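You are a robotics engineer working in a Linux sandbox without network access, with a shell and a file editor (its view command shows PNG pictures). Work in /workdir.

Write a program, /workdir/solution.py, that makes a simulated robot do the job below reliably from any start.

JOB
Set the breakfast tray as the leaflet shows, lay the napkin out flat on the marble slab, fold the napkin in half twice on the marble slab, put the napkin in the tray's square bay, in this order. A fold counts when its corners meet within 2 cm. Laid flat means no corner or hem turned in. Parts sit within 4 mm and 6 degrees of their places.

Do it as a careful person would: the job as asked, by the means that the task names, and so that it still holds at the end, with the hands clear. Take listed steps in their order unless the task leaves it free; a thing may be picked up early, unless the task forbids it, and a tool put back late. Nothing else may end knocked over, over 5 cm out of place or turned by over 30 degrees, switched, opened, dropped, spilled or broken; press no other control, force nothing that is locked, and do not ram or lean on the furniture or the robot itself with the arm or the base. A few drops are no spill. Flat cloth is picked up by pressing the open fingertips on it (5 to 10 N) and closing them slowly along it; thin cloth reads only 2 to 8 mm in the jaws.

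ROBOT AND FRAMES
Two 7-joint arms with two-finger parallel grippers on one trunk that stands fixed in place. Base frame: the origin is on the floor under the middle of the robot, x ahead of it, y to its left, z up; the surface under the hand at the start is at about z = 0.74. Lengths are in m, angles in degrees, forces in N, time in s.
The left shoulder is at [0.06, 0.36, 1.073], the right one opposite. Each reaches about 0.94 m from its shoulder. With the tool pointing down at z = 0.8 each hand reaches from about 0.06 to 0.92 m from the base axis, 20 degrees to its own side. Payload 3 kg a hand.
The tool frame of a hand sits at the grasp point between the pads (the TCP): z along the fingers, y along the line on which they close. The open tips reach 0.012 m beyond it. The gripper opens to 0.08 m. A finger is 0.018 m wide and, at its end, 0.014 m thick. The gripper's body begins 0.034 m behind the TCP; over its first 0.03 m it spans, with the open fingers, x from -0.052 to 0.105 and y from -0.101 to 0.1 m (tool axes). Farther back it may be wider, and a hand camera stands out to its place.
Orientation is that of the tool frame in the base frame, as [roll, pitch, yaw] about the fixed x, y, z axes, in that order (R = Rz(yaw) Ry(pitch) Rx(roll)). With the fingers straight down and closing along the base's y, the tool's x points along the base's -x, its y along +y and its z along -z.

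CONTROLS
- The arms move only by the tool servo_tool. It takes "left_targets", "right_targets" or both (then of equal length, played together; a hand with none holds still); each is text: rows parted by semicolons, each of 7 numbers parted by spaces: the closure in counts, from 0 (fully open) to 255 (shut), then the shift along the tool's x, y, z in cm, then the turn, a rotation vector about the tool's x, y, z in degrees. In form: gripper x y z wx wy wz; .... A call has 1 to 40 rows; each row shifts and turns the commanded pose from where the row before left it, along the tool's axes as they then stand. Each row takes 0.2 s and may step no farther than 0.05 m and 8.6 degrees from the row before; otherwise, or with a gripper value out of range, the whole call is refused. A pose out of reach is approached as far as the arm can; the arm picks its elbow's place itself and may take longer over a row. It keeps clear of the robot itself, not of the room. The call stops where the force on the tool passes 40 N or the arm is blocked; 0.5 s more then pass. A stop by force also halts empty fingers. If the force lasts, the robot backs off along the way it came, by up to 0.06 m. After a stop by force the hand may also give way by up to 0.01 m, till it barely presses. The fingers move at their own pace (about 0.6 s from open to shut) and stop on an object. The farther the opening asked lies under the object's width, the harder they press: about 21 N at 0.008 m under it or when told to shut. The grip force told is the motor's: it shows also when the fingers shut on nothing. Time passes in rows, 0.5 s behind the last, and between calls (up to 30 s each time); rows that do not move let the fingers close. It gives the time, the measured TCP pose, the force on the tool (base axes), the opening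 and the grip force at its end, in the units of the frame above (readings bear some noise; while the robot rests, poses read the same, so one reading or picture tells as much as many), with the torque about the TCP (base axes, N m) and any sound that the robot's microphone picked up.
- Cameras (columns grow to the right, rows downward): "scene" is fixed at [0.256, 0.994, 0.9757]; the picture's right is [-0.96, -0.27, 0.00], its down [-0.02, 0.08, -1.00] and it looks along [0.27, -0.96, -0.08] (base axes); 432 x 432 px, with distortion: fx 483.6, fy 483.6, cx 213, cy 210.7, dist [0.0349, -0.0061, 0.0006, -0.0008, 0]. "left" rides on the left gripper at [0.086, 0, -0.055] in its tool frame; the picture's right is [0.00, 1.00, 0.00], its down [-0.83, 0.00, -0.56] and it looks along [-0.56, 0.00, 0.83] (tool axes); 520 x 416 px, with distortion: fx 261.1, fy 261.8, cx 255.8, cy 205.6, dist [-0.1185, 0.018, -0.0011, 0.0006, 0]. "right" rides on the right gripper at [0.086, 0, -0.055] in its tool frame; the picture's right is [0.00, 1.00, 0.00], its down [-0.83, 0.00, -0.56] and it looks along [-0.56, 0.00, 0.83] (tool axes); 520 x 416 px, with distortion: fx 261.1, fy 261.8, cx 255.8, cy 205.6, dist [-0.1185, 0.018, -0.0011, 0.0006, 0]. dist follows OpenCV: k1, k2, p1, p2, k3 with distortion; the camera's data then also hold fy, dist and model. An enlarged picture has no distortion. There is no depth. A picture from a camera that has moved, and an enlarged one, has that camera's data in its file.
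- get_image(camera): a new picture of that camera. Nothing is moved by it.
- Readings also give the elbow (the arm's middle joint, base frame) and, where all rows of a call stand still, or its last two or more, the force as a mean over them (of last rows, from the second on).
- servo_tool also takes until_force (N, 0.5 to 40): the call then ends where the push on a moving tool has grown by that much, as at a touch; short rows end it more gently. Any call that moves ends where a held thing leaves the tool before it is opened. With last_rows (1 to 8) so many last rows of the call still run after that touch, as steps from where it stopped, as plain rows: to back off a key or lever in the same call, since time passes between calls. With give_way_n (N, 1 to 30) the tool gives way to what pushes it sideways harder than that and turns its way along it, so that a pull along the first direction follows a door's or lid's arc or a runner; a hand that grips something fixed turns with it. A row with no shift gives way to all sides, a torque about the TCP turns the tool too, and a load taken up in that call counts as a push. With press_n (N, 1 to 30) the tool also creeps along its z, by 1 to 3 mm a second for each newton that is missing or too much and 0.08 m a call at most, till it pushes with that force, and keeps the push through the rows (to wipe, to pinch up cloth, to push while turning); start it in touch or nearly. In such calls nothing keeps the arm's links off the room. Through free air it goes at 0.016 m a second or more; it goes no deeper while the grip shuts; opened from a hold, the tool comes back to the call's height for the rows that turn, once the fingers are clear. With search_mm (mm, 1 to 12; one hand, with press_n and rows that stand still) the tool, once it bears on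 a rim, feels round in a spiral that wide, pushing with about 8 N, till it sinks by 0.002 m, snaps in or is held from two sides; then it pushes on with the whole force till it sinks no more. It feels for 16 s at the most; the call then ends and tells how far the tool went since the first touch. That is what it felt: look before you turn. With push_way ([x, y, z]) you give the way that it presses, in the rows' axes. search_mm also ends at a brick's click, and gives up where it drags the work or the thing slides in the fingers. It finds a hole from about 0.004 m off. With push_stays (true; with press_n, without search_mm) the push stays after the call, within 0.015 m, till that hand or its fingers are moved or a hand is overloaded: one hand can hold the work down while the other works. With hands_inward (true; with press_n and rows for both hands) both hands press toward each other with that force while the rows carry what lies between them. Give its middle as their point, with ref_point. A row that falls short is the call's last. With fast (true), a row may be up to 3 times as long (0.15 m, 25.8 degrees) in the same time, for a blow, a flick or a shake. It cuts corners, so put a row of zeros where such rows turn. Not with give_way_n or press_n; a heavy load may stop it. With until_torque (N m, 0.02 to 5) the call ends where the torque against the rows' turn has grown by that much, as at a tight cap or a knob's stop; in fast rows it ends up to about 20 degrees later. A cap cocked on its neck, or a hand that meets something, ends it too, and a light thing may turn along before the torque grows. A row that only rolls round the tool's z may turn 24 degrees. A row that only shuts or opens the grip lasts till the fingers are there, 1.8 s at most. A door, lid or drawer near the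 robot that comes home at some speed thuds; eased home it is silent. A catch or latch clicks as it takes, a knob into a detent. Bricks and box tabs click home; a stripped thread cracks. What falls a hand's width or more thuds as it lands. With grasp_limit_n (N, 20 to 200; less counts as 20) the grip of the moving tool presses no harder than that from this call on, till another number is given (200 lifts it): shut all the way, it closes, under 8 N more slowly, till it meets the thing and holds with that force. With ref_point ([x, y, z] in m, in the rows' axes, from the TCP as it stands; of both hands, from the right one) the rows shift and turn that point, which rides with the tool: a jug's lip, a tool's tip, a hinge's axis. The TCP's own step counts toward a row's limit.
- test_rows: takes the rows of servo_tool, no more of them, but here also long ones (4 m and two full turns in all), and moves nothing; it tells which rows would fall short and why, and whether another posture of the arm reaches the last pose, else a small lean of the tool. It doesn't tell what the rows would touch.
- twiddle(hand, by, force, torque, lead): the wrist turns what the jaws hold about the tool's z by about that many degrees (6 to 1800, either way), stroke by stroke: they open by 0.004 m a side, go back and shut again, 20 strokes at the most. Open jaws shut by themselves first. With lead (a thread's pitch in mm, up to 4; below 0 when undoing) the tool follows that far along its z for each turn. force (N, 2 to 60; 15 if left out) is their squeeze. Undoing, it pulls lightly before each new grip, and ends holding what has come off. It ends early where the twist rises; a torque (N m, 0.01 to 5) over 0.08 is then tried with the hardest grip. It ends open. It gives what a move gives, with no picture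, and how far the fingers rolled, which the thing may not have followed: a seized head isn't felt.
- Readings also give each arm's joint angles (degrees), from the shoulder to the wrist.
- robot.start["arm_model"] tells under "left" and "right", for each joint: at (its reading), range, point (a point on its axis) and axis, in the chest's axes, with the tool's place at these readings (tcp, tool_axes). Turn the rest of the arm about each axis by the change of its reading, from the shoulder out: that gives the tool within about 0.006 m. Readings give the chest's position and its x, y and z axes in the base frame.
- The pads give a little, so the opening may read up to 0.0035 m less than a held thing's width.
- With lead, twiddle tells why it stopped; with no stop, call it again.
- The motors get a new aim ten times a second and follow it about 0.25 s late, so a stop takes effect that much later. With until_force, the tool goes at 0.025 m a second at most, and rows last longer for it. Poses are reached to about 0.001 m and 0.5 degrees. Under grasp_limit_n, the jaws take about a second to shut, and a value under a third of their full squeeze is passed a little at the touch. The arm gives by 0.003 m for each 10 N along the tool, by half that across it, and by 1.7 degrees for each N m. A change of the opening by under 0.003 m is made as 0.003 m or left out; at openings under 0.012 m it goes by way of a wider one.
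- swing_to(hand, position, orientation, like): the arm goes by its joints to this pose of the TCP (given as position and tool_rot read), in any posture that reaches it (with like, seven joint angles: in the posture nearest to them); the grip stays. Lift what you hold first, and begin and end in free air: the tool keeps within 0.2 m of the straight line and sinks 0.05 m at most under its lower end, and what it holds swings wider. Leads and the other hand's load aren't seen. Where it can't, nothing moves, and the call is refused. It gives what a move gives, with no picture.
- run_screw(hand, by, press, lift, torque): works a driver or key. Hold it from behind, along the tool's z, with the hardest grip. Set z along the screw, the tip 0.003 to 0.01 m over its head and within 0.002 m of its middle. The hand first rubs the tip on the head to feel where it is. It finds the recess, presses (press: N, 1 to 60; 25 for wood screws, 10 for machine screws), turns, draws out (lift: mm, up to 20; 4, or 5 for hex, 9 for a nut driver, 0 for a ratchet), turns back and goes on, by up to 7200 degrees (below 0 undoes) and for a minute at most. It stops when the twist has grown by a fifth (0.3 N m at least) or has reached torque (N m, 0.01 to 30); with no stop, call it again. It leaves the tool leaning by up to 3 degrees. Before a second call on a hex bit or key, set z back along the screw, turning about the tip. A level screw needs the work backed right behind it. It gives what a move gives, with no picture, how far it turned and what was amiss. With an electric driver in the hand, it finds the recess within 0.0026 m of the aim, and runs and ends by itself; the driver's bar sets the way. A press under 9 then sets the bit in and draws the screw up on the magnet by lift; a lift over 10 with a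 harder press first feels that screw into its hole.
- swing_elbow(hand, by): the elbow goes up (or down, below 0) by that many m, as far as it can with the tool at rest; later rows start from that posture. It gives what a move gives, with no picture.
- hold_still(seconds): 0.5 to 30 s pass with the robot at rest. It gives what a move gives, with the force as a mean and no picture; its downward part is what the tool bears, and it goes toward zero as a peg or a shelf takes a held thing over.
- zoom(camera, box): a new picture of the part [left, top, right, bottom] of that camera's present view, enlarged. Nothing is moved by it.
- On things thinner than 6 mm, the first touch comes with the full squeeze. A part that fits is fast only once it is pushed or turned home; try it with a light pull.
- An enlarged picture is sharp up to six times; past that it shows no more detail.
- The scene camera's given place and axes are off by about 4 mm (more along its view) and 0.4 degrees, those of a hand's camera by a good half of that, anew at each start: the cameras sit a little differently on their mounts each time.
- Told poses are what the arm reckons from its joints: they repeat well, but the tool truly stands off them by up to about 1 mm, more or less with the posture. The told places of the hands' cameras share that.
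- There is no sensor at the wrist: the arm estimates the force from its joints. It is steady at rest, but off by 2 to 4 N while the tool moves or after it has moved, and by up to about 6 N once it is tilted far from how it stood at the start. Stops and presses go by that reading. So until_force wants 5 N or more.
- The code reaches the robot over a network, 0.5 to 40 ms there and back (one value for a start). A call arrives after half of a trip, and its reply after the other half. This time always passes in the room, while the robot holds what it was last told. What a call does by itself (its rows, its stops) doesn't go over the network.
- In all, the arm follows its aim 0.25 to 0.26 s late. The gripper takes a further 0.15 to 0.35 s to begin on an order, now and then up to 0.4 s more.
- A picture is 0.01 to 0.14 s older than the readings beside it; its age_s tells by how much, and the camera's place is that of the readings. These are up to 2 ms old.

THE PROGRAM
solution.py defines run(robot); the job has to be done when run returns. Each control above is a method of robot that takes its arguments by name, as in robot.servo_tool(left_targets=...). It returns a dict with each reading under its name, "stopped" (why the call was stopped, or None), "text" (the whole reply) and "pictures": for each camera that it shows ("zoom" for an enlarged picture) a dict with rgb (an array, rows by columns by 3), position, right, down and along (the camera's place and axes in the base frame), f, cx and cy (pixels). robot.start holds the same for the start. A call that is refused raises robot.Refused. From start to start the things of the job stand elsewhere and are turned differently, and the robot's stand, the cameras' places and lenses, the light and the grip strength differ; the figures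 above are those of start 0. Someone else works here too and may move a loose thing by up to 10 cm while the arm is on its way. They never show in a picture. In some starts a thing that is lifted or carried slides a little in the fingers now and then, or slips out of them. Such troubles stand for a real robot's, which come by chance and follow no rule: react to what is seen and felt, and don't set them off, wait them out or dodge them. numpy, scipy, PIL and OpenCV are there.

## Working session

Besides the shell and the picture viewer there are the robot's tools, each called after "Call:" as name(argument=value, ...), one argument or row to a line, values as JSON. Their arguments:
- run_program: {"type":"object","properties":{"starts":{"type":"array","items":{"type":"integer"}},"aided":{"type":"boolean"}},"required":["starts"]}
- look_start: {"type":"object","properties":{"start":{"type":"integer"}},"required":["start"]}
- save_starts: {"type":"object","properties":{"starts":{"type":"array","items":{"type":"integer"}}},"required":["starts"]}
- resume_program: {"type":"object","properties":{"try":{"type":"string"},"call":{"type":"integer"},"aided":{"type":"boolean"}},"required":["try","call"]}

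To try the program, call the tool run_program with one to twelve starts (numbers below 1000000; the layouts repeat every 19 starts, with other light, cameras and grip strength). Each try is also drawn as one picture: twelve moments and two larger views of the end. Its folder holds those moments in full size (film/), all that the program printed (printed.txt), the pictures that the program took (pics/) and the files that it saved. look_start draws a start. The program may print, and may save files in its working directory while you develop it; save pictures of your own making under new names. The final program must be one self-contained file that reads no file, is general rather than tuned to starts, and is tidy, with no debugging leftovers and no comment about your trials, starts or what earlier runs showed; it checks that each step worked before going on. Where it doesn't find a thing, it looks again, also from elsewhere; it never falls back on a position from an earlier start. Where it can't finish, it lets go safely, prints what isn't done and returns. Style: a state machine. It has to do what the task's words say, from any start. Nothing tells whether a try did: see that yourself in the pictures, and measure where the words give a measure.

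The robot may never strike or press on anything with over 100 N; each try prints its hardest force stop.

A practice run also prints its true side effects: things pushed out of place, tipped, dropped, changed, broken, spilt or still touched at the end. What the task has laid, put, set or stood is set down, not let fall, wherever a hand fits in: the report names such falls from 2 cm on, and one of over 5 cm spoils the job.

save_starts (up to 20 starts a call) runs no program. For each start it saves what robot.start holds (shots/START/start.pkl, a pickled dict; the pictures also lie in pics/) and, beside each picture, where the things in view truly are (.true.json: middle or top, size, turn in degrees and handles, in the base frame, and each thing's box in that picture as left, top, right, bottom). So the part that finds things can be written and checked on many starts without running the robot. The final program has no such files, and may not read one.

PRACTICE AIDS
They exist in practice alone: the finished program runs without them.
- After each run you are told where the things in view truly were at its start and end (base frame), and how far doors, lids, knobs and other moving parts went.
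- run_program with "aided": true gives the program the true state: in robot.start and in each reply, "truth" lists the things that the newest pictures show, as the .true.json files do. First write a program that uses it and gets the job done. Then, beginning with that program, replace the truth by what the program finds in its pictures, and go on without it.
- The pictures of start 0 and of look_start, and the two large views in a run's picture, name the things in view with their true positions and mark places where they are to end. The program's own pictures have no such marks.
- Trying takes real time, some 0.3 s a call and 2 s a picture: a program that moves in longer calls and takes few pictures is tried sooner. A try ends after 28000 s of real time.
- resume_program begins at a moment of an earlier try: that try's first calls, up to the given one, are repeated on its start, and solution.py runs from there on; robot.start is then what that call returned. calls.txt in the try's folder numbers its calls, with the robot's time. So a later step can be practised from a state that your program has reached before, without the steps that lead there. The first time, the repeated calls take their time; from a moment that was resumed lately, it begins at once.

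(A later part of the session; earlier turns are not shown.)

Call:
run_program(
  starts=[412,413,414,415,416,417,418,421,422,429],
  aided=false,
)

```text
start 412: the program ran to its end; ended at 1584 s after 922 calls; force stops 0; side effects: none; picture: runs/066_start412/film.png
truly, at the start (base frame, m): blue coffee beaker middle [0.455, 0.23, 0.773], turned 37.0 degrees; small honey pot middle [0.634, 0.225, 0.766], turned 140.0 degrees; yellow egg cup middle [0.715, 0.355, 0.763], turned -48.0 degrees; boiled egg middle [0.717, 0.281, 0.767], turned -85.0 degrees; pepper shaker middle [0.538, 0.195, 0.769], turned -79.0 degrees; green butter pot middle [0.547, 0.247, 0.754], turned -87.0 degrees; napkin middle [0.476, -0.088, 0.756], its own corners [[0.509, -0.056, 0.741], [0.575, -0.097, 0.741], [0.463, -0.225, 0.741], [0.383, 0.0, 0.741]], 35% lying open; marble slab top [0.545, -0.06, 0.74], turned 90.0 degrees; tray's square bay top [0.471, -0.406, 0.747], turned -90.0 degrees; wooden egg rest middle [0.51, 0.32, 0.749], turned -90.0 degrees; fat ball middle [0.405, 0.45, 0.781], turned -90.0 degrees; red feeder roof middle [0.575, 0.5, 0.78], turned 0.0 degrees; breakfast tray middle [0.538, -0.406, 0.756], turned -90.0 degrees; breakfast leaflet middle [0.811, -0.051, 0.873], turned -90.0 degrees; fat ball middle [0.405, 0.53, 0.781], turned -90.0 degrees; fat ball middle [0.405, 0.61, 0.781], turned -90.0 degrees
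truly, at the end (base frame, m): blue coffee beaker middle [0.455, 0.23, 0.773], turned 37.0 degrees; small honey pot middle [0.634, 0.225, 0.766], turned 140.0 degrees; yellow egg cup middle [0.661, -0.406, 0.77], turned 125.0 degrees; boiled egg middle [0.599, 0.13, 0.76], turned 118.0 degrees; salt shaker middle [0.364, 0.322, 0.769], turned -137.0 degrees; pepper shaker middle [0.538, 0.195, 0.769], turned -79.0 degrees; green butter pot middle [0.547, 0.247, 0.754], turned -87.0 degrees; napkin middle [0.475, -0.087, 0.754], its own corners [[0.51, -0.056, 0.741], [0.575, -0.097, 0.741], [0.463, -0.225, 0.741], [0.383, 0.0, 0.741]], 36% lying open; marble slab top [0.545, -0.06, 0.74], turned 90.0 degrees; tray's square bay top [0.471, -0.406, 0.747], turned -90.0 degrees; fat ball middle [0.405, 0.61, 0.781], turned -90.0 degrees; slotted plant pot middle [0.405, -0.61, 0.771], turned -90.0 degrees; level float middle [0.49, -0.605, 0.785], turned -90.0 degrees; slotted plant pot middle [0.405, -0.693, 0.771], turned -90.0 degrees; short roof peg middle [0.445, 0.697, 0.767], turned -90.0 degrees; short roof peg middle [0.4, 0.697, 0.767], turned -90.0 degrees
Trouble while seating a part: the right hand was stopped on its way (stopped in row 7 (right hand): the held thing left the tool; the commanded pose is now the measured one).
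Trouble while putting a held part aside: the egg slipped out.
Trouble while seating a part: the egg is not where it was.
Trouble while standing a fallen part up: no hand can get at the fallen egg.
Trouble while standing a fallen part up: no hand can get at the fallen egg.
Trouble while standing a fallen part up: no hand can get at the fallen egg.
Trouble while standing a fallen part up: no hand can get at the fallen egg.
Trouble while standing a fallen part up: no hand can get at the fallen egg.
Trouble while standing a fallen part up: no hand can get at the fallen egg.
Trouble while standing a fallen part up: no hand can get at the fallen egg.
Trouble while standing a fallen part up: no hand can get at the fallen egg.
Trouble while standing a fallen part up: no hand can get at the fallen egg.
Trouble while standing a fallen part up: no hand can get at the fallen egg.
Trouble while standing a fallen part up: no hand can get at the fallen egg.
Trouble while standing a fallen part up: no hand can get at the fallen egg.
Gave up putting a held part aside. Not done: seat the egg, seat the honey pot, seat the beaker, seat the butter pot, seat the salt shaker, seat the pepper shaker, lay the napkin flat and fold it once, fold it a second time, put it in the bay.

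start 413: the program ran to its end; ended at 1075 s after 577 calls; force stops 0; side effects: none; picture: runs/066_start413/film.png
truly, at the start (base frame, m): blue coffee beaker middle [0.377, 0.318, 0.773], turned 169.0 degrees; small honey pot middle [0.515, 0.179, 0.766], turned 90.0 degrees; yellow egg cup middle [0.602, 0.244, 0.763], turned -98.0 degrees; boiled egg middle [0.398, 0.233, 0.767], turned -148.0 degrees; salt shaker middle [0.496, 0.252, 0.769], turned -28.0 degrees; pepper shaker middle [0.653, 0.354, 0.769], turned -22.0 degrees; green butter pot middle [0.453, 0.33, 0.754], turned 93.0 degrees; napkin middle [0.494, -0.045, 0.753], its own corners [[0.527, -0.013, 0.741], [0.595, -0.073, 0.741], [0.525, -0.192, 0.741], [0.347, 0.01, 0.741]], 38% lying open; marble slab top [0.545, -0.06, 0.74], turned 90.0 degrees; tray's square bay top [0.471, -0.406, 0.747], turned -90.0 degrees; breakfast tray middle [0.538, -0.406, 0.756], turned -90.0 degrees; wooden egg rest middle [0.51, 0.32, 0.749], turned -90.0 degrees; clear sight tube middle [0.635, -0.605, 0.774], turned -90.0 degrees; cork stopper middle [0.565, -0.603, 0.765], turned -90.0 degrees; level float middle [0.49, -0.605, 0.785], turned -90.0 degrees; breakfast leaflet middle [0.814, 0.033, 0.873], turned -85.0 degrees
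truly, at the end (base frame, m): blue coffee beaker middle [0.675, -0.478, 0.78], turned 19.0 degrees; small honey pot middle [0.676, -0.335, 0.773], turned 117.0 degrees; yellow egg cup middle [0.661, -0.406, 0.77], turned -117.0 degrees; boiled egg middle [0.661, -0.406, 0.802], turned 152.0 degrees; salt shaker middle [0.605, -0.337, 0.776], turned -117.0 degrees; pepper shaker middle [0.604, -0.477, 0.776], turned -22.0 degrees; green butter pot middle [0.6, -0.405, 0.761], turned 174.0 degrees; napkin middle [0.471, -0.402, 0.75], its own corners [[0.393, -0.324, 0.756], [0.399, -0.322, 0.748], [0.393, -0.324, 0.748], [0.391, -0.322, 0.749]], 26% lying open; marble slab top [0.545, -0.06, 0.74], turned 90.0 degrees; tray's square bay top [0.471, -0.406, 0.747], turned -90.0 degrees; fat ball middle [0.405, 0.53, 0.781], turned -90.0 degrees; slotted plant pot middle [0.405, -0.61, 0.771], turned -90.0 degrees; fat ball middle [0.405, 0.45, 0.781], turned -90.0 degrees; level float middle [0.49, -0.605, 0.785], turned -90.0 degrees; slotted plant pot middle [0.405, -0.693, 0.771], turned -90.0 degrees; red feeder roof middle [0.575, 0.5, 0.78], turned 0.0 degrees
Trouble while seating a part: the egg cup is not where it was.
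The tray is set, and the napkin lies folded in its bay.

start 414: the program ran to its end; ended at 1738 s after 1124 calls; force stops 1, the hardest at 40 N; side effects: none; picture: runs/066_start414/film.png
truly, at the start (base frame, m): blue coffee beaker middle [0.66, 0.289, 0.773], turned -142.0 degrees; small honey pot middle [0.759, 0.391, 0.766], turned 10.0 degrees; yellow egg cup middle [0.574, 0.338, 0.763], turned -82.0 degrees; boiled egg middle [0.626, 0.429, 0.767], turned 114.0 degrees; salt shaker middle [0.39, 0.299, 0.769], turned 6.0 degrees; pepper shaker middle [0.396, 0.397, 0.769], turned -24.0 degrees; green butter pot middle [0.471, 0.315, 0.754], turned -175.0 degrees; napkin middle [0.533, 0.043, 0.756], its own corners [[0.548, 0.08, 0.741], [0.623, 0.043, 0.746], [0.57, -0.077, 0.741], [0.401, 0.103, 0.742]], 35% lying open; marble slab top [0.545, 0.04, 0.74], turned 90.0 degrees; tray's square bay top [0.471, -0.306, 0.747], turned -90.0 degrees; breakfast tray middle [0.538, -0.306, 0.756], turned -90.0 degrees; wooden egg rest middle [0.51, 0.42, 0.749], turned -90.0 degrees; breakfast leaflet middle [0.821, 0.035, 0.873], turned -88.0 degrees; fat ball middle [0.405, 0.55, 0.781], turned -90.0 degrees; red feeder roof middle [0.575, 0.6, 0.78], turned 0.0 degrees; fat ball middle [0.405, 0.63, 0.781], turned -90.0 degrees
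truly, at the end (base frame, m): blue coffee beaker middle [0.676, -0.378, 0.78], turned 68.0 degrees; small honey pot middle [0.676, -0.234, 0.773], turned -20.0 degrees; yellow egg cup middle [0.66, -0.305, 0.77], turned -157.0 degrees; boiled egg middle [0.66, -0.305, 0.802], turned 111.0 degrees; salt shaker middle [0.519, -0.125, 0.769], turned -8.0 degrees; pepper shaker middle [0.396, 0.397, 0.769], turned -24.0 degrees; green butter pot middle [0.602, -0.305, 0.761], turned 54.0 degrees; napkin middle [0.533, 0.043, 0.756], its own corners [[0.548, 0.08, 0.741], [0.623, 0.043, 0.746], [0.57, -0.077, 0.741], [0.401, 0.103, 0.742]], 35% lying open; tray's square bay top [0.471, -0.306, 0.747], turned -90.0 degrees; fat ball middle [0.405, 0.55, 0.781], turned -90.0 degrees; fat ball middle [0.405, 0.63, 0.781], turned -90.0 degrees; slotted plant pot middle [0.405, -0.593, 0.771], turned -90.0 degrees; slotted plant pot middle [0.405, -0.51, 0.771], turned -90.0 degrees; level float middle [0.49, -0.505, 0.785], turned -90.0 degrees; slotted plant pot middle [0.405, -0.676, 0.771], turned -90.0 degrees; fat ball middle [0.405, 0.71, 0.781], turned -90.0 degrees
Trouble while seating a part: the right hand was stopped on its way (stopped in row 35 (right hand): the force on the tool passed its limit at 40 N (the readings are from after the stop); the commanded pose is now the measured one).
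Trouble while standing a fallen part up: the salt shaker is not where it seemed to be.
Trouble while standing a fallen part up: no hand can get at the fallen salt shaker.
Trouble while standing a fallen part up: no hand can get at the fallen salt shaker.
Trouble while standing a fallen part up: no hand can get at the fallen salt shaker.
Trouble while standing a fallen part up: no hand can get at the fallen salt shaker.
Trouble while standing a fallen part up: the salt shaker is not where it seemed to be.
Trouble while standing a fallen part up: no hand can get at the fallen salt shaker.
Trouble while standing a fallen part up: no hand can get at the fallen salt shaker.
Trouble while standing a fallen part up: the salt shaker is not where it seemed to be.
Trouble while standing a fallen part up: no hand can get at the fallen salt shaker.
Trouble while standing a fallen part up: no hand can get at the fallen salt shaker.
Trouble while standing a fallen part up: the salt shaker is not where it seemed to be.
Trouble while standing a fallen part up: no hand can get at the fallen salt shaker.
Trouble while standing a fallen part up: no hand can get at the fallen salt shaker.
Gave up putting a held part aside. Not done: seat the salt shaker, seat the pepper shaker, lay the napkin flat and fold it once, fold it a second time, put it in the bay.

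start 415: the program ran to its end; ended at 956 s after 537 calls; force stops 0; side effects: none; picture: runs/066_start415/film.png
truly, at the start (base frame, m): blue coffee beaker middle [0.625, 0.324, 0.773], turned -130.0 degrees; small honey pot middle [0.487, 0.299, 0.766], turned 161.0 degrees; yellow egg cup middle [0.38, 0.455, 0.763], turned 6.0 degrees; boiled egg middle [0.45, 0.424, 0.767], turned -110.0 degrees; salt shaker middle [0.426, 0.329, 0.769], turned 173.0 degrees; pepper shaker middle [0.387, 0.382, 0.769], turned -28.0 degrees; green butter pot middle [0.662, 0.449, 0.754], turned -121.0 degrees; napkin middle [0.503, 0.085, 0.755], its own corners [[0.53, 0.114, 0.741], [0.602, 0.072, 0.741], [0.526, -0.058, 0.741], [0.372, 0.141, 0.742]], 35% lying open; marble slab top [0.545, 0.04, 0.74], turned 90.0 degrees; tray's square bay top [0.471, -0.306, 0.747], turned -90.0 degrees; wooden egg rest middle [0.51, 0.42, 0.749], turned -90.0 degrees; breakfast leaflet middle [0.818, 0.097, 0.873], turned -94.0 degrees; red feeder roof middle [0.575, 0.6, 0.78], turned 0.0 degrees; breakfast tray middle [0.538, -0.306, 0.756], turned -90.0 degrees; fat ball middle [0.405, 0.55, 0.781], turned -90.0 degrees; fat ball middle [0.405, 0.63, 0.781], turned -90.0 degrees
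truly, at the end (base frame, m): blue coffee beaker middle [0.677, -0.377, 0.78], turned 124.0 degrees; small honey pot middle [0.676, -0.235, 0.773], turned 131.0 degrees; yellow egg cup middle [0.66, -0.306, 0.77], turned 35.0 degrees; boiled egg middle [0.66, -0.306, 0.802], turned -35.0 degrees; salt shaker middle [0.605, -0.237, 0.776], turned 68.0 degrees; pepper shaker middle [0.605, -0.375, 0.776], turned -87.0 degrees; green butter pot middle [0.601, -0.305, 0.761], turned 149.0 degrees; napkin middle [0.468, -0.3, 0.75], its own corners [[0.398, -0.216, 0.752], [0.39, -0.225, 0.751], [0.389, -0.227, 0.751], [0.398, -0.219, 0.758]], 26% lying open; marble slab top [0.545, 0.04, 0.74], turned 90.0 degrees; tray's square bay top [0.471, -0.306, 0.747], turned -90.0 degrees; fat ball middle [0.405, 0.55, 0.781], turned -90.0 degrees; fat ball middle [0.405, 0.63, 0.781], turned -90.0 degrees; slotted plant pot middle [0.405, -0.593, 0.771], turned -90.0 degrees; slotted plant pot middle [0.405, -0.51, 0.771], turned -90.0 degrees; level float middle [0.49, -0.505, 0.785], turned -90.0 degrees; slotted plant pot middle [0.405, -0.676, 0.771], turned -90.0 degrees
The tray is set, and the napkin lies folded in its bay.

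start 416: the program ran to its end; ended at 1034 s after 600 calls; force stops 0; side effects: none; picture: runs/066_start416/film.png
truly, at the start (base frame, m): blue coffee beaker middle [0.843, 0.279, 0.773], turned 122.0 degrees; small honey pot middle [0.499, 0.259, 0.766], turned -169.0 degrees; yellow egg cup middle [0.472, 0.397, 0.763], turned 13.0 degrees; boiled egg middle [0.417, 0.307, 0.767], turned -101.0 degrees; salt shaker middle [0.711, 0.322, 0.769], turned 44.0 degrees; pepper shaker middle [0.677, 0.232, 0.769], turned -154.0 degrees; green butter pot middle [0.438, 0.235, 0.754], turned -13.0 degrees; napkin middle [0.575, 0.016, 0.756], its own corners [[0.622, 0.049, 0.741], [0.648, -0.031, 0.758], [0.57, -0.116, 0.741], [0.498, 0.133, 0.741]], 34% lying open; marble slab top [0.595, -0.01, 0.74], turned 90.0 degrees; tray's square bay top [0.521, -0.356, 0.747], turned -90.0 degrees; wooden egg rest middle [0.56, 0.37, 0.749], turned -90.0 degrees; fat ball middle [0.455, 0.5, 0.781], turned -90.0 degrees; breakfast tray middle [0.588, -0.356, 0.756], turned -90.0 degrees; red feeder roof middle [0.625, 0.55, 0.78], turned 0.0 degrees; fat ball middle [0.455, 0.58, 0.781], turned -90.0 degrees; breakfast leaflet middle [0.858, 0.004, 0.873], turned -82.0 degrees
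truly, at the end (base frame, m): blue coffee beaker middle [0.727, -0.428, 0.78], turned 32.0 degrees; small honey pot middle [0.725, -0.284, 0.773], turned 158.0 degrees; yellow egg cup middle [0.711, -0.355, 0.77], turned -2.0 degrees; boiled egg middle [0.711, -0.355, 0.802], turned -176.0 degrees; salt shaker middle [0.654, -0.285, 0.776], turned -57.0 degrees; pepper shaker middle [0.654, -0.425, 0.776], turned 131.0 degrees; green butter pot middle [0.65, -0.354, 0.761], turned -94.0 degrees; napkin middle [0.52, -0.348, 0.75], its own corners [[0.443, -0.268, 0.75], [0.444, -0.27, 0.749], [0.439, -0.272, 0.748], [0.444, -0.27, 0.755]], 25% lying open; marble slab top [0.595, -0.01, 0.74], turned 90.0 degrees; tray's square bay top [0.521, -0.356, 0.747], turned -90.0 degrees; fat ball middle [0.455, 0.58, 0.781], turned -90.0 degrees; fat ball middle [0.455, 0.5, 0.781], turned -90.0 degrees; slotted plant pot middle [0.455, -0.56, 0.771], turned -90.0 degrees; fat ball middle [0.455, 0.66, 0.781], turned -90.0 degrees; slotted plant pot middle [0.455, -0.643, 0.771], turned -90.0 degrees; level float middle [0.54, -0.555, 0.785], turned -90.0 degrees
Trouble while seating a part: the right hand was stopped on its way (stopped in row 7 (right hand): the held thing left the tool; the commanded pose is now the measured one).
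Trouble while seating a part: the right hand was stopped on its way (stopped in row 6 (right hand): the held thing left the tool; the commanded pose is now the measured one).
The tray is set, and the napkin lies folded in its bay.

start 417: the program ran to its end; ended at 1130 s after 663 calls; force stops 0; side effects: none; picture: runs/066_start417/film.png
truly, at the start (base frame, m): blue coffee beaker middle [0.81, 0.336, 0.773], turned -60.0 degrees; small honey pot middle [0.698, 0.419, 0.766], turned 13.0 degrees; yellow egg cup middle [0.609, 0.336, 0.763], turned -156.0 degrees; boiled egg middle [0.48, 0.309, 0.767], turned -82.0 degrees; salt shaker middle [0.486, 0.374, 0.769], turned -62.0 degrees; pepper shaker middle [0.541, 0.292, 0.769], turned -85.0 degrees; green butter pot middle [0.466, 0.456, 0.754], turned -93.0 degrees; napkin middle [0.575, 0.027, 0.756], its own corners [[0.606, 0.074, 0.741], [0.681, 0.019, 0.746], [0.603, -0.067, 0.741], [0.444, 0.108, 0.742]], 35% lying open; marble slab top [0.595, 0.04, 0.74], turned 90.0 degrees; tray's square bay top [0.521, -0.306, 0.747], turned -90.0 degrees; wooden egg rest middle [0.56, 0.42, 0.749], turned -90.0 degrees; breakfast tray middle [0.588, -0.306, 0.756], turned -90.0 degrees; fat ball middle [0.455, 0.55, 0.781], turned -90.0 degrees; breakfast leaflet middle [0.83, 0.056, 0.873], turned -94.0 degrees; red feeder roof middle [0.625, 0.6, 0.78], turned 0.0 degrees; fat ball middle [0.455, 0.63, 0.781], turned -90.0 degrees
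truly, at the end (base frame, m): blue coffee beaker middle [0.727, -0.378, 0.78], turned -149.0 degrees; small honey pot middle [0.726, -0.233, 0.773], turned 72.0 degrees; yellow egg cup middle [0.711, -0.307, 0.77], turned 116.0 degrees; boiled egg middle [0.711, -0.307, 0.802], turned -173.0 degrees; salt shaker middle [0.655, -0.237, 0.776], turned 178.0 degrees; pepper shaker middle [0.654, -0.376, 0.776], turned -160.0 degrees; green butter pot middle [0.649, -0.307, 0.761], turned -44.0 degrees; napkin middle [0.514, -0.315, 0.751], its own corners [[0.436, -0.235, 0.749], [0.433, -0.239, 0.748], [0.467, -0.247, 0.748], [0.435, -0.25, 0.753]], 25% lying open; marble slab top [0.595, 0.04, 0.74], turned 90.0 degrees; tray's square bay top [0.521, -0.306, 0.747], turned -90.0 degrees; fat ball middle [0.455, 0.55, 0.781], turned -90.0 degrees; fat ball middle [0.455, 0.63, 0.781], turned -90.0 degrees; slotted plant pot middle [0.455, -0.593, 0.771], turned -90.0 degrees; slotted plant pot middle [0.455, -0.51, 0.771], turned -90.0 degrees; slotted plant pot middle [0.455, -0.676, 0.771], turned -90.0 degrees; level float middle [0.54, -0.505, 0.785], turned -90.0 degrees
Trouble while seating a part: the honey pot is not where it was.
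The tray is set, and the napkin lies folded in its bay.

start 418: the program ran to its end; ended at 2659 s after 1330 calls; force stops 0; side effects: none; picture: runs/066_start418/film.png
truly, at the start (base frame, m): blue coffee beaker middle [0.46, 0.215, 0.773], turned 96.0 degrees; small honey pot middle [0.704, 0.304, 0.766], turned 170.0 degrees; yellow egg cup middle [0.799, 0.211, 0.763], turned -121.0 degrees; boiled egg middle [0.585, 0.213, 0.767], turned -59.0 degrees; salt shaker middle [0.571, 0.343, 0.769], turned -16.0 degrees; napkin middle [0.409, -0.063, 0.755], its own corners [[0.443, -0.031, 0.741], [0.498, -0.092, 0.759], [0.437, -0.183, 0.741], [0.303, 0.031, 0.743]], 33% lying open; marble slab top [0.495, -0.06, 0.74], turned 90.0 degrees; tray's square bay top [0.421, -0.406, 0.747], turned -90.0 degrees; breakfast tray middle [0.488, -0.406, 0.756], turned -90.0 degrees; wooden egg rest middle [0.46, 0.32, 0.749], turned -90.0 degrees; breakfast leaflet middle [0.738, -0.061, 0.873], turned -94.0 degrees; clear sight tube middle [0.585, -0.605, 0.774], turned -90.0 degrees; cork stopper middle [0.515, -0.603, 0.765], turned -90.0 degrees; red feeder roof middle [0.525, 0.5, 0.78], turned 0.0 degrees; level float middle [0.44, -0.605, 0.785], turned -90.0 degrees; slotted plant pot middle [0.355, -0.61, 0.771], turned -90.0 degrees
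truly, at the end (base frame, m): blue coffee beaker middle [0.626, -0.478, 0.78], turned -54.0 degrees; small honey pot middle [0.626, -0.335, 0.773], turned 100.0 degrees; yellow egg cup middle [0.61, -0.406, 0.77], turned -92.0 degrees; boiled egg middle [0.61, -0.406, 0.802], turned -75.0 degrees; salt shaker middle [0.555, -0.335, 0.776], turned -62.0 degrees; pepper shaker middle [0.554, -0.476, 0.776], turned 135.0 degrees; green butter pot middle [0.55, -0.407, 0.761], turned 16.0 degrees; napkin middle [0.435, -0.013, 0.743], its own corners [[0.509, 0.144, 0.741], [0.5, 0.151, 0.747], [0.521, -0.167, 0.744], [0.521, -0.164, 0.741]], 50% lying open; marble slab top [0.495, -0.06, 0.74], turned 90.0 degrees; tray's square bay top [0.421, -0.406, 0.747], turned -90.0 degrees; level float middle [0.44, -0.605, 0.785], turned -90.0 degrees; slotted plant pot middle [0.355, -0.61, 0.771], turned -90.0 degrees; cork stopper middle [0.515, -0.603, 0.765], turned -90.0 degrees; red feeder roof middle [0.525, 0.5, 0.78], turned 0.0 degrees; slotted plant pot middle [0.355, -0.693, 0.771], turned -90.0 degrees; clear sight tube middle [0.585, -0.605, 0.774], turned -90.0 degrees
Trouble while seating a part: the egg cup is not where it was.
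Trouble while laying the napkin flat: the left hand cannot get at the napkin.
Trouble while laying the napkin flat: the napkin slipped.
Gave up laying the napkin flat. Not done: lay the napkin flat and fold it once, fold it a second time, put it in the bay.

start 421: the program ran to its end; ended at 1783 s after 1158 calls; force stops 0; side effects: none; picture: runs/066_start421/film.png
truly, at the start (base frame, m): blue coffee beaker middle [0.787, 0.339, 0.773], turned 45.0 degrees; small honey pot middle [0.689, 0.233, 0.766], turned 94.0 degrees; yellow egg cup middle [0.587, 0.296, 0.763], turned -83.0 degrees; boiled egg middle [0.428, 0.277, 0.767], turned 45.0 degrees; salt shaker middle [0.414, 0.415, 0.769], turned 1.0 degrees; pepper shaker middle [0.497, 0.42, 0.769], turned -18.0 degrees; green butter pot middle [0.529, 0.227, 0.754], turned 25.0 degrees; napkin middle [0.565, 0.051, 0.757], its own corners [[0.599, 0.079, 0.74], [0.652, 0.035, 0.771], [0.554, -0.025, 0.741], [0.473, 0.148, 0.742]], 33% lying open; marble slab top [0.595, -0.01, 0.74], turned 90.0 degrees; tray's square bay top [0.521, -0.356, 0.747], turned -90.0 degrees; breakfast tray middle [0.588, -0.356, 0.756], turned -90.0 degrees; wooden egg rest middle [0.56, 0.37, 0.749], turned -90.0 degrees; clear sight tube middle [0.685, -0.555, 0.774], turned -90.0 degrees; breakfast leaflet middle [0.854, -0.005, 0.873], turned -91.0 degrees; cork stopper middle [0.615, -0.553, 0.765], turned -90.0 degrees; level float middle [0.54, -0.555, 0.785], turned -90.0 degrees
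truly, at the end (base frame, m): blue coffee beaker middle [0.727, -0.428, 0.78], turned -135.0 degrees; small honey pot middle [0.725, -0.284, 0.773], turned 109.0 degrees; yellow egg cup middle [0.712, -0.356, 0.77], turned -117.0 degrees; boiled egg middle [0.712, -0.356, 0.802], turned 0.0 degrees; salt shaker middle [0.578, -0.318, 0.776], turned -33.0 degrees; pepper shaker middle [0.497, 0.42, 0.769], turned -18.0 degrees; green butter pot middle [0.651, -0.354, 0.761], turned 75.0 degrees; napkin middle [0.565, 0.051, 0.757], its own corners [[0.599, 0.079, 0.74], [0.652, 0.035, 0.771], [0.554, -0.025, 0.741], [0.473, 0.148, 0.742]], 33% lying open; marble slab top [0.595, -0.01, 0.74], turned 90.0 degrees; tray's square bay top [0.521, -0.356, 0.747], turned -90.0 degrees; fat ball middle [0.455, 0.58, 0.781], turned -90.0 degrees; slotted plant pot middle [0.455, -0.56, 0.771], turned -90.0 degrees; fat ball middle [0.455, 0.5, 0.781], turned -90.0 degrees; slotted plant pot middle [0.455, -0.643, 0.771], turned -90.0 degrees; fat ball middle [0.455, 0.66, 0.781], turned -90.0 degrees; level float middle [0.54, -0.555, 0.785], turned -90.0 degrees
Trouble while seating a part: the right hand was stopped on its way (stopped in row 5 (right hand): the held thing left the tool; the commanded pose is now the measured one).
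Trouble while seating a part: the right hand was stopped on its way (stopped in row 8 (right hand): the held thing left the tool; the commanded pose is now the measured one).
Trouble while standing a fallen part up: the salt shaker is not where it seemed to be.
Trouble while standing a fallen part up: the salt shaker is not where it seemed to be.
Trouble while standing a fallen part up: no hand can get at the fallen salt shaker.
Trouble while standing a fallen part up: no hand can get at the fallen salt shaker.
Trouble while standing a fallen part up: no hand can get at the fallen salt shaker.
Trouble while standing a fallen part up: no hand can get at the fallen salt shaker.
Trouble while standing a fallen part up: no hand can get at the fallen salt shaker.
Trouble while standing a fallen part up: no hand can get at the fallen salt shaker.
Trouble while standing a fallen part up: no hand can get at the fallen salt shaker.
Trouble while standing a fallen part up: no hand can get at the fallen salt shaker.
Trouble while standing a fallen part up: no hand can get at the fallen salt shaker.
Trouble while standing a fallen part up: no hand can get at the fallen salt shaker.
Trouble while standing a fallen part up: no hand can get at the fallen salt shaker.
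Gave up putting a held part aside. Not done: seat the salt shaker, seat the pepper shaker, lay the napkin flat and fold it once, fold it a second time, put it in the bay.

start 422: the program ran to its end; ended at 984 s after 571 calls; force stops 0; side effects: none; picture: runs/066_start422/film.png
truly, at the start (base frame, m): blue coffee beaker middle [0.742, 0.414, 0.773], turned -73.0 degrees; small honey pot middle [0.644, 0.435, 0.766], turned 95.0 degrees; yellow egg cup middle [0.42, 0.345, 0.763], turned 30.0 degrees; boiled egg middle [0.739, 0.501, 0.767], turned 53.0 degrees; salt shaker middle [0.387, 0.495, 0.769], turned -3.0 degrees; pepper shaker middle [0.602, 0.37, 0.769], turned 33.0 degrees; green butter pot middle [0.365, 0.44, 0.754], turned 70.0 degrees; napkin middle [0.522, 0.062, 0.757], its own corners [[0.542, 0.097, 0.741], [0.621, 0.05, 0.767], [0.554, -0.043, 0.741], [0.385, 0.117, 0.741]], 37% lying open; marble slab top [0.545, 0.09, 0.74], turned 90.0 degrees; tray's square bay top [0.471, -0.256, 0.747], turned -90.0 degrees; breakfast tray middle [0.538, -0.256, 0.756], turned -90.0 degrees; breakfast leaflet middle [0.787, 0.093, 0.873], turned -92.0 degrees; wooden egg rest middle [0.51, 0.47, 0.749], turned -90.0 degrees; fat ball middle [0.405, 0.6, 0.781], turned -90.0 degrees; red feeder roof middle [0.575, 0.65, 0.78], turned 0.0 degrees; fat ball middle [0.405, 0.68, 0.781], turned -90.0 degrees
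truly, at the end (base frame, m): blue coffee beaker middle [0.676, -0.327, 0.78], turned 159.0 degrees; small honey pot middle [0.675, -0.182, 0.773], turned 50.0 degrees; yellow egg cup middle [0.662, -0.255, 0.77], turned -30.0 degrees; boiled egg middle [0.662, -0.255, 0.802], turned -127.0 degrees; salt shaker middle [0.604, -0.186, 0.776], turned -48.0 degrees; pepper shaker middle [0.606, -0.326, 0.776], turned -42.0 degrees; green butter pot middle [0.6, -0.254, 0.761], turned -156.0 degrees; napkin middle [0.467, -0.251, 0.75], its own corners [[0.396, -0.168, 0.749], [0.392, -0.175, 0.749], [0.383, -0.176, 0.749], [0.395, -0.171, 0.75]], 26% lying open; marble slab top [0.545, 0.09, 0.74], turned 90.0 degrees; tray's square bay top [0.471, -0.255, 0.747], turned -90.0 degrees; fat ball middle [0.405, 0.6, 0.781], turned -90.0 degrees; slotted plant pot middle [0.405, -0.543, 0.771], turned -90.0 degrees; slotted plant pot middle [0.405, -0.626, 0.771], turned -90.0 degrees; fat ball middle [0.405, 0.68, 0.781], turned -90.0 degrees; slotted plant pot middle [0.405, -0.46, 0.771], turned -90.0 degrees; parsley seedling middle [0.405, -0.703, 0.787], turned -90.0 degrees
The tray is set, and the napkin lies folded in its bay.

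start 429: the program ran to its end; ended at 1329 s after 790 calls; force stops 0; side effects: none; picture: runs/066_start429/film.png
truly, at the start (base frame, m): blue coffee beaker middle [0.659, 0.195, 0.773], turned -113.0 degrees; small honey pot middle [0.793, 0.238, 0.766], turned 173.0 degrees; yellow egg cup middle [0.545, 0.133, 0.763], turned 20.0 degrees; boiled egg middle [0.455, 0.139, 0.767], turned -95.0 degrees; salt shaker middle [0.344, 0.288, 0.769], turned -51.0 degrees; pepper shaker middle [0.437, 0.24, 0.769], turned -164.0 degrees; green butter pot middle [0.372, 0.205, 0.754], turned -31.0 degrees; napkin middle [0.489, -0.18, 0.757], its own corners [[0.507, -0.141, 0.741], [0.588, -0.185, 0.768], [0.512, -0.279, 0.741], [0.342, -0.117, 0.741]], 36% lying open; marble slab top [0.545, -0.11, 0.74], turned 90.0 degrees; tray's square bay top [0.471, -0.456, 0.747], turned -90.0 degrees; wooden egg rest middle [0.51, 0.27, 0.749], turned -90.0 degrees; red feeder roof middle [0.575, 0.45, 0.78], turned 0.0 degrees; fat ball middle [0.405, 0.4, 0.781], turned -90.0 degrees; fat ball middle [0.405, 0.48, 0.781], turned -90.0 degrees; breakfast tray middle [0.538, -0.456, 0.756], turned -90.0 degrees; breakfast leaflet middle [0.834, -0.031, 0.873], turned -91.0 degrees
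truly, at the end (base frame, m): blue coffee beaker middle [0.678, -0.528, 0.78], turned 157.0 degrees; small honey pot middle [0.676, -0.385, 0.773], turned -156.0 degrees; yellow egg cup middle [0.661, -0.455, 0.77], turned -18.0 degrees; boiled egg middle [0.661, -0.455, 0.802], turned -150.0 degrees; salt shaker middle [0.605, -0.386, 0.776], turned -156.0 degrees; pepper shaker middle [0.605, -0.525, 0.776], turned 129.0 degrees; green butter pot middle [0.599, -0.455, 0.761], turned -114.0 degrees; napkin middle [0.47, -0.45, 0.75], its own corners [[0.394, -0.375, 0.749], [0.389, -0.375, 0.747], [0.39, -0.374, 0.756], [0.398, -0.37, 0.749]], 25% lying open; marble slab top [0.545, -0.11, 0.74], turned 90.0 degrees; tray's square bay top [0.471, -0.456, 0.747], turned -90.0 degrees; fat ball middle [0.405, 0.56, 0.781], turned -90.0 degrees; fat ball middle [0.405, 0.48, 0.781], turned -90.0 degrees; short roof peg middle [0.4, 0.647, 0.767], turned -90.0 degrees; short roof peg middle [0.445, 0.647, 0.767], turned -90.0 degrees; slotted plant pot middle [0.405, -0.66, 0.771], turned -90.0 degrees; level float middle [0.49, -0.655, 0.785], turned -90.0 degrees
Trouble while seating a part: the pepper shaker does not go into its seat.
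Trouble while laying the napkin flat: the napkin was not caught.
The tray is set, and the napkin lies folded in its bay.
```

```bash
cd /workdir; ls runs | tail -30; wc -l src/*; nproc; uptime
```

```text
064_start367
064_start369
064_start370
064_start372
064_start373
064_start376
064_start378
064_start379
065_start400
065_start401
065_start402
065_start403
065_start404
065_start405
065_start406
065_start407
065_start408
065_start409
065_start410
065_start411
066_start412
066_start413
066_start414
066_start415
066_start416
066_start417
066_start418
066_start421
066_start422
066_start429
   382 src/10_base.py
    69 src/20_calib.py
   106 src/25_outlines.py
   217 src/30_parts.py
   212 src/40_room.py
   418 src/50_tray.py
   137 src/55_fallen.py
   176 src/60_cloth.py
   768 src/70_napkin.py
   288 src/90_job.py
  2773 total
2
 08:48:47 up 21:48,  0 users,  load average: 0.01, 0.04, 0.00
```

```bash
cd /workdir; cat src/55_fallen.py
```

```text
# ---------------------------------------------------------------- standing up what has fallen over

FLANK_GRIP = {"egg cup": 0.039, "egg": 0.032, "honey pot": 0.035, "beaker": 0.05, "butter pot": 0.022,
              "salt shaker": 0.042, "pepper shaker": 0.042}


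class Righter:
    """Stands a fallen part up: the hand takes it leaning one way and sets it down leaning the other.

    Where there is no room or reach for that, the part is first laid down at a better place.
    """

    # The ways of taking a lying part: the hand's yaw from the part's heading, and its pitch.
    TO_STAND = ((0, 55), (0, 50), (0, 45), (180, -25), (180, -20))
    TO_LAY = tuple(itertools.product((0, 180), (0, 20, -20, 40)))

    def __init__(self, setter):
        self.setter, self.cell, self.arms, self.room = setter, setter.cell, setter.arms, setter.room

    def hands_for(self, place):
        return sorted(HANDS, key=lambda hand: abs(norm(place[:2] - SHOULDER[hand]) - 0.45))

    def inspect(self, name):
        """Finds from close views of all its sides whether the part stands, or how it lies."""
        setter = self.setter
        foot, axis = self.room.parts[name]
        middle, views = foot + axis * SHAPES[name].height / 2, []
        hand = self.hands_for(middle)[0]
        easy = bearing(middle[:2] - SHOULDER[hand]) - 45 * SIDE[hand]
        self.room.chart()
        for yaw in sorted(easy + wrap(bearing(axis) + np.arange(0, 360, 90) - easy)):
            view = self.cell.view(hand, middle, 0.22, yaw, 35)
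            views += [view] if view else []
        n = next(COUNT); [keep(f"ly{n}_{name}_{i}", view) for i, view in enumerate(views)]  #dev
        places = setter.places(name)
        places = places[np.argsort(norm(places[:, :2] - middle[:2]))[:600]]
        foot, axis, score = setter.best_guess(name, views, places)
        truth(self.arms.robot, name)  #dev
        if score < 0.38:
            setter.not_at[name].append(middle)
            raise Trouble(f"the {name} is not where it seemed to be")
        if axis[2] < 0.8:
            foot, axis = FALLEN[name].right_way_round(views, foot, axis)
            axis[2] = max(axis[2], -0.05)
        self.room.parts[name] = (foot, axis / norm(axis))

    def worth(self, hand, p, skin):
        """How much room and ease the hand has at this pose, or None where it has none."""
        off_trunk = norm(p[:2] - 0.3 * axes(p)[:2, 2])
        strain = max(arm_strain(hand, p), (0.36 - off_trunk) / 0.14)
        clearance = self.room.clearance(p, skin) if wrist_allows(hand, p) and strain < 1 else 0
        return np.log(clearance / 0.022) / 2 - 1.2 * strain if clearance else None

    def ranked(self, hand, poses, opening):
        skin = hand_points(opening)
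        rated = [(self.worth(hand, p, skin), p) for p in poses]
        return [p for _, p in sorted((item for item in rated if item[0] is not None), key=lambda item: -item[0])]

    @staticmethod
    def flank_pose(name, foot, axis, yaw, pitch):
        p = pose(foot, 0, yaw, pitch)
        p[:3] = foot + axis * FLANK_GRIP[name] - 0.005 * axes(p)[:, 2]
        return p

    def free_spots(self, hand, name):
        """Places on the bare table within easy reach of the hand, those with the most room first."""
        room = self.room
        spots = to_world(room.slab, make_grid((-0.17, -0.18), (0.2, 0.4), 0.04)).reshape(-1, 2)
        free = ndimage.distance_transform_edt(room.relief[0.003] <= TABLE + 0.001)[room.cells(spots)] * room.CELL
        cost = 3 * np.maximum(0.11 - free, 0) + np.abs(norm(spots - SHOULDER[hand]) - 0.52)
        return [lift(spots[i], TABLE) for i in np.argsort(cost) if free[i] > SHAPES[name].radius + 0.02][:14]

    def plans(self, hand, name, foot, axis, upright):
        """The pairs of poses with which the hand can take the part and put it down, upright or lying well."""
        room, opening = self.room, 2 * SHAPES[name].radius + 0.014
        room.chart(without=[name, "napkin"])
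        stances = self.TO_STAND if upright else self.TO_LAY
        takes = self.ranked(hand, [self.flank_pose(name, foot, axis, bearing(axis) + turn + lap, pitch)
                                   for turn, pitch in stances for lap in (0, -360, 360)], opening)
        room.chart(without=[name])
        spots = self.free_spots(hand, name)
        for take in takes:
            grip = self.setter.grip_at(take, foot, axis)
            if upright:
                puts = [self.setter.upright_at(pose(spot, 0, yaw), grip, spot)
                        for spot in spots for yaw in range(-210, 211, 30)]
            else:
                puts = self.good_lies(hand, name, grip, [spot for spot in spots if norm(spot - take[:3]) > 0.05])
            for put in self.ranked(hand, puts, opening)[:4]:
                yield take, put

    def good_lies(self, hand, name, grip, spots):
        """The poses that lay the held part level where the hand will have room to lean over its top."""
        skin, radius, poses = hand_points(2 * SHAPES[name].radius + 0.014), SHAPES[name].radius, []
        for spot, turn in itertools.product(spots, (150, 120, 90)):
            heading = bearing(spot[:2] - SHOULDER[hand]) - SIDE[hand] * turn
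            axis = lift(unit(heading), 0)
            foot = spot + UP * radius - axis * FLANK_GRIP[name]
            if (self.worth(hand, self.flank_pose(name, foot, axis, heading, 55), skin) or -9) > -0.9:
                back = grip[1][0] > 0
                p = pose(spot, 0, heading + 180 * back * SIDE[hand], np.degrees(np.arctan(grip[1][2] / grip[1][0])))
                poses.append(shifted(p, *(foot - p[:3] - axes(p) @ grip[0])))
        return poses

    def plan(self, name):
        foot, axis = self.room.parts[name]
        for upright, hand in itertools.product((True, False), self.hands_for(foot)):
            for take, put in list(itertools.islice(self.plans(hand, name, foot, axis, upright), 16)):
                self.cell.park(OTHER[hand])
                path = [shifted(take, dz=0.1), take, shifted(take, dz=0.06), shifted(put, dz=0.06), put]
                if self.arms.reaches({hand: path}):
                    print("  righting", hand, upright, take, put)  #dev
                    return hand, take, put, upright
        raise Trouble(f"no hand can get at the fallen {name}")

    def right(self, name):
        """Stands the part up, or lays it where that can be done."""
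        arms, setter = self.arms, self.setter
        self.inspect(name)
        if self.room.parts[name][1][2] > 0.8:
            return setter.trust(name)
        hand, take, put, upright = self.plan(name)
        self.room.chart()
        arms.set_opening(hand, 2 * SHAPES[name].radius + 0.014)
        if not self.cell.travel(hand, shifted(take, dz=SHAPES[name].radius + 0.03)):
            raise Trouble(f"the {hand} hand has no way to the {name}")
        if arms.move(hand, take, step=0.006, settle=1, until_force=8) and arms.aim[hand][2] > take[2] + 0.005:
            raise Trouble(f"the fingers met something on their way down to the {name}")
        keep(f"flank{next(COUNT)}_{name}", arms.look(hand))  #dev
        grip = setter.close_on(hand, name, *self.room.parts[name])
        if upright:
            setter.put_on_table(hand, name, grip, put, lift(put[:3] + axes(put) @ grip[0], TABLE))
            setter.doubted.discard(name)
            setter.mishaps[name] = 1
        else:
            setter.put_down(hand, name, grip, put)
        truth(arms.robot, name)  #dev
```

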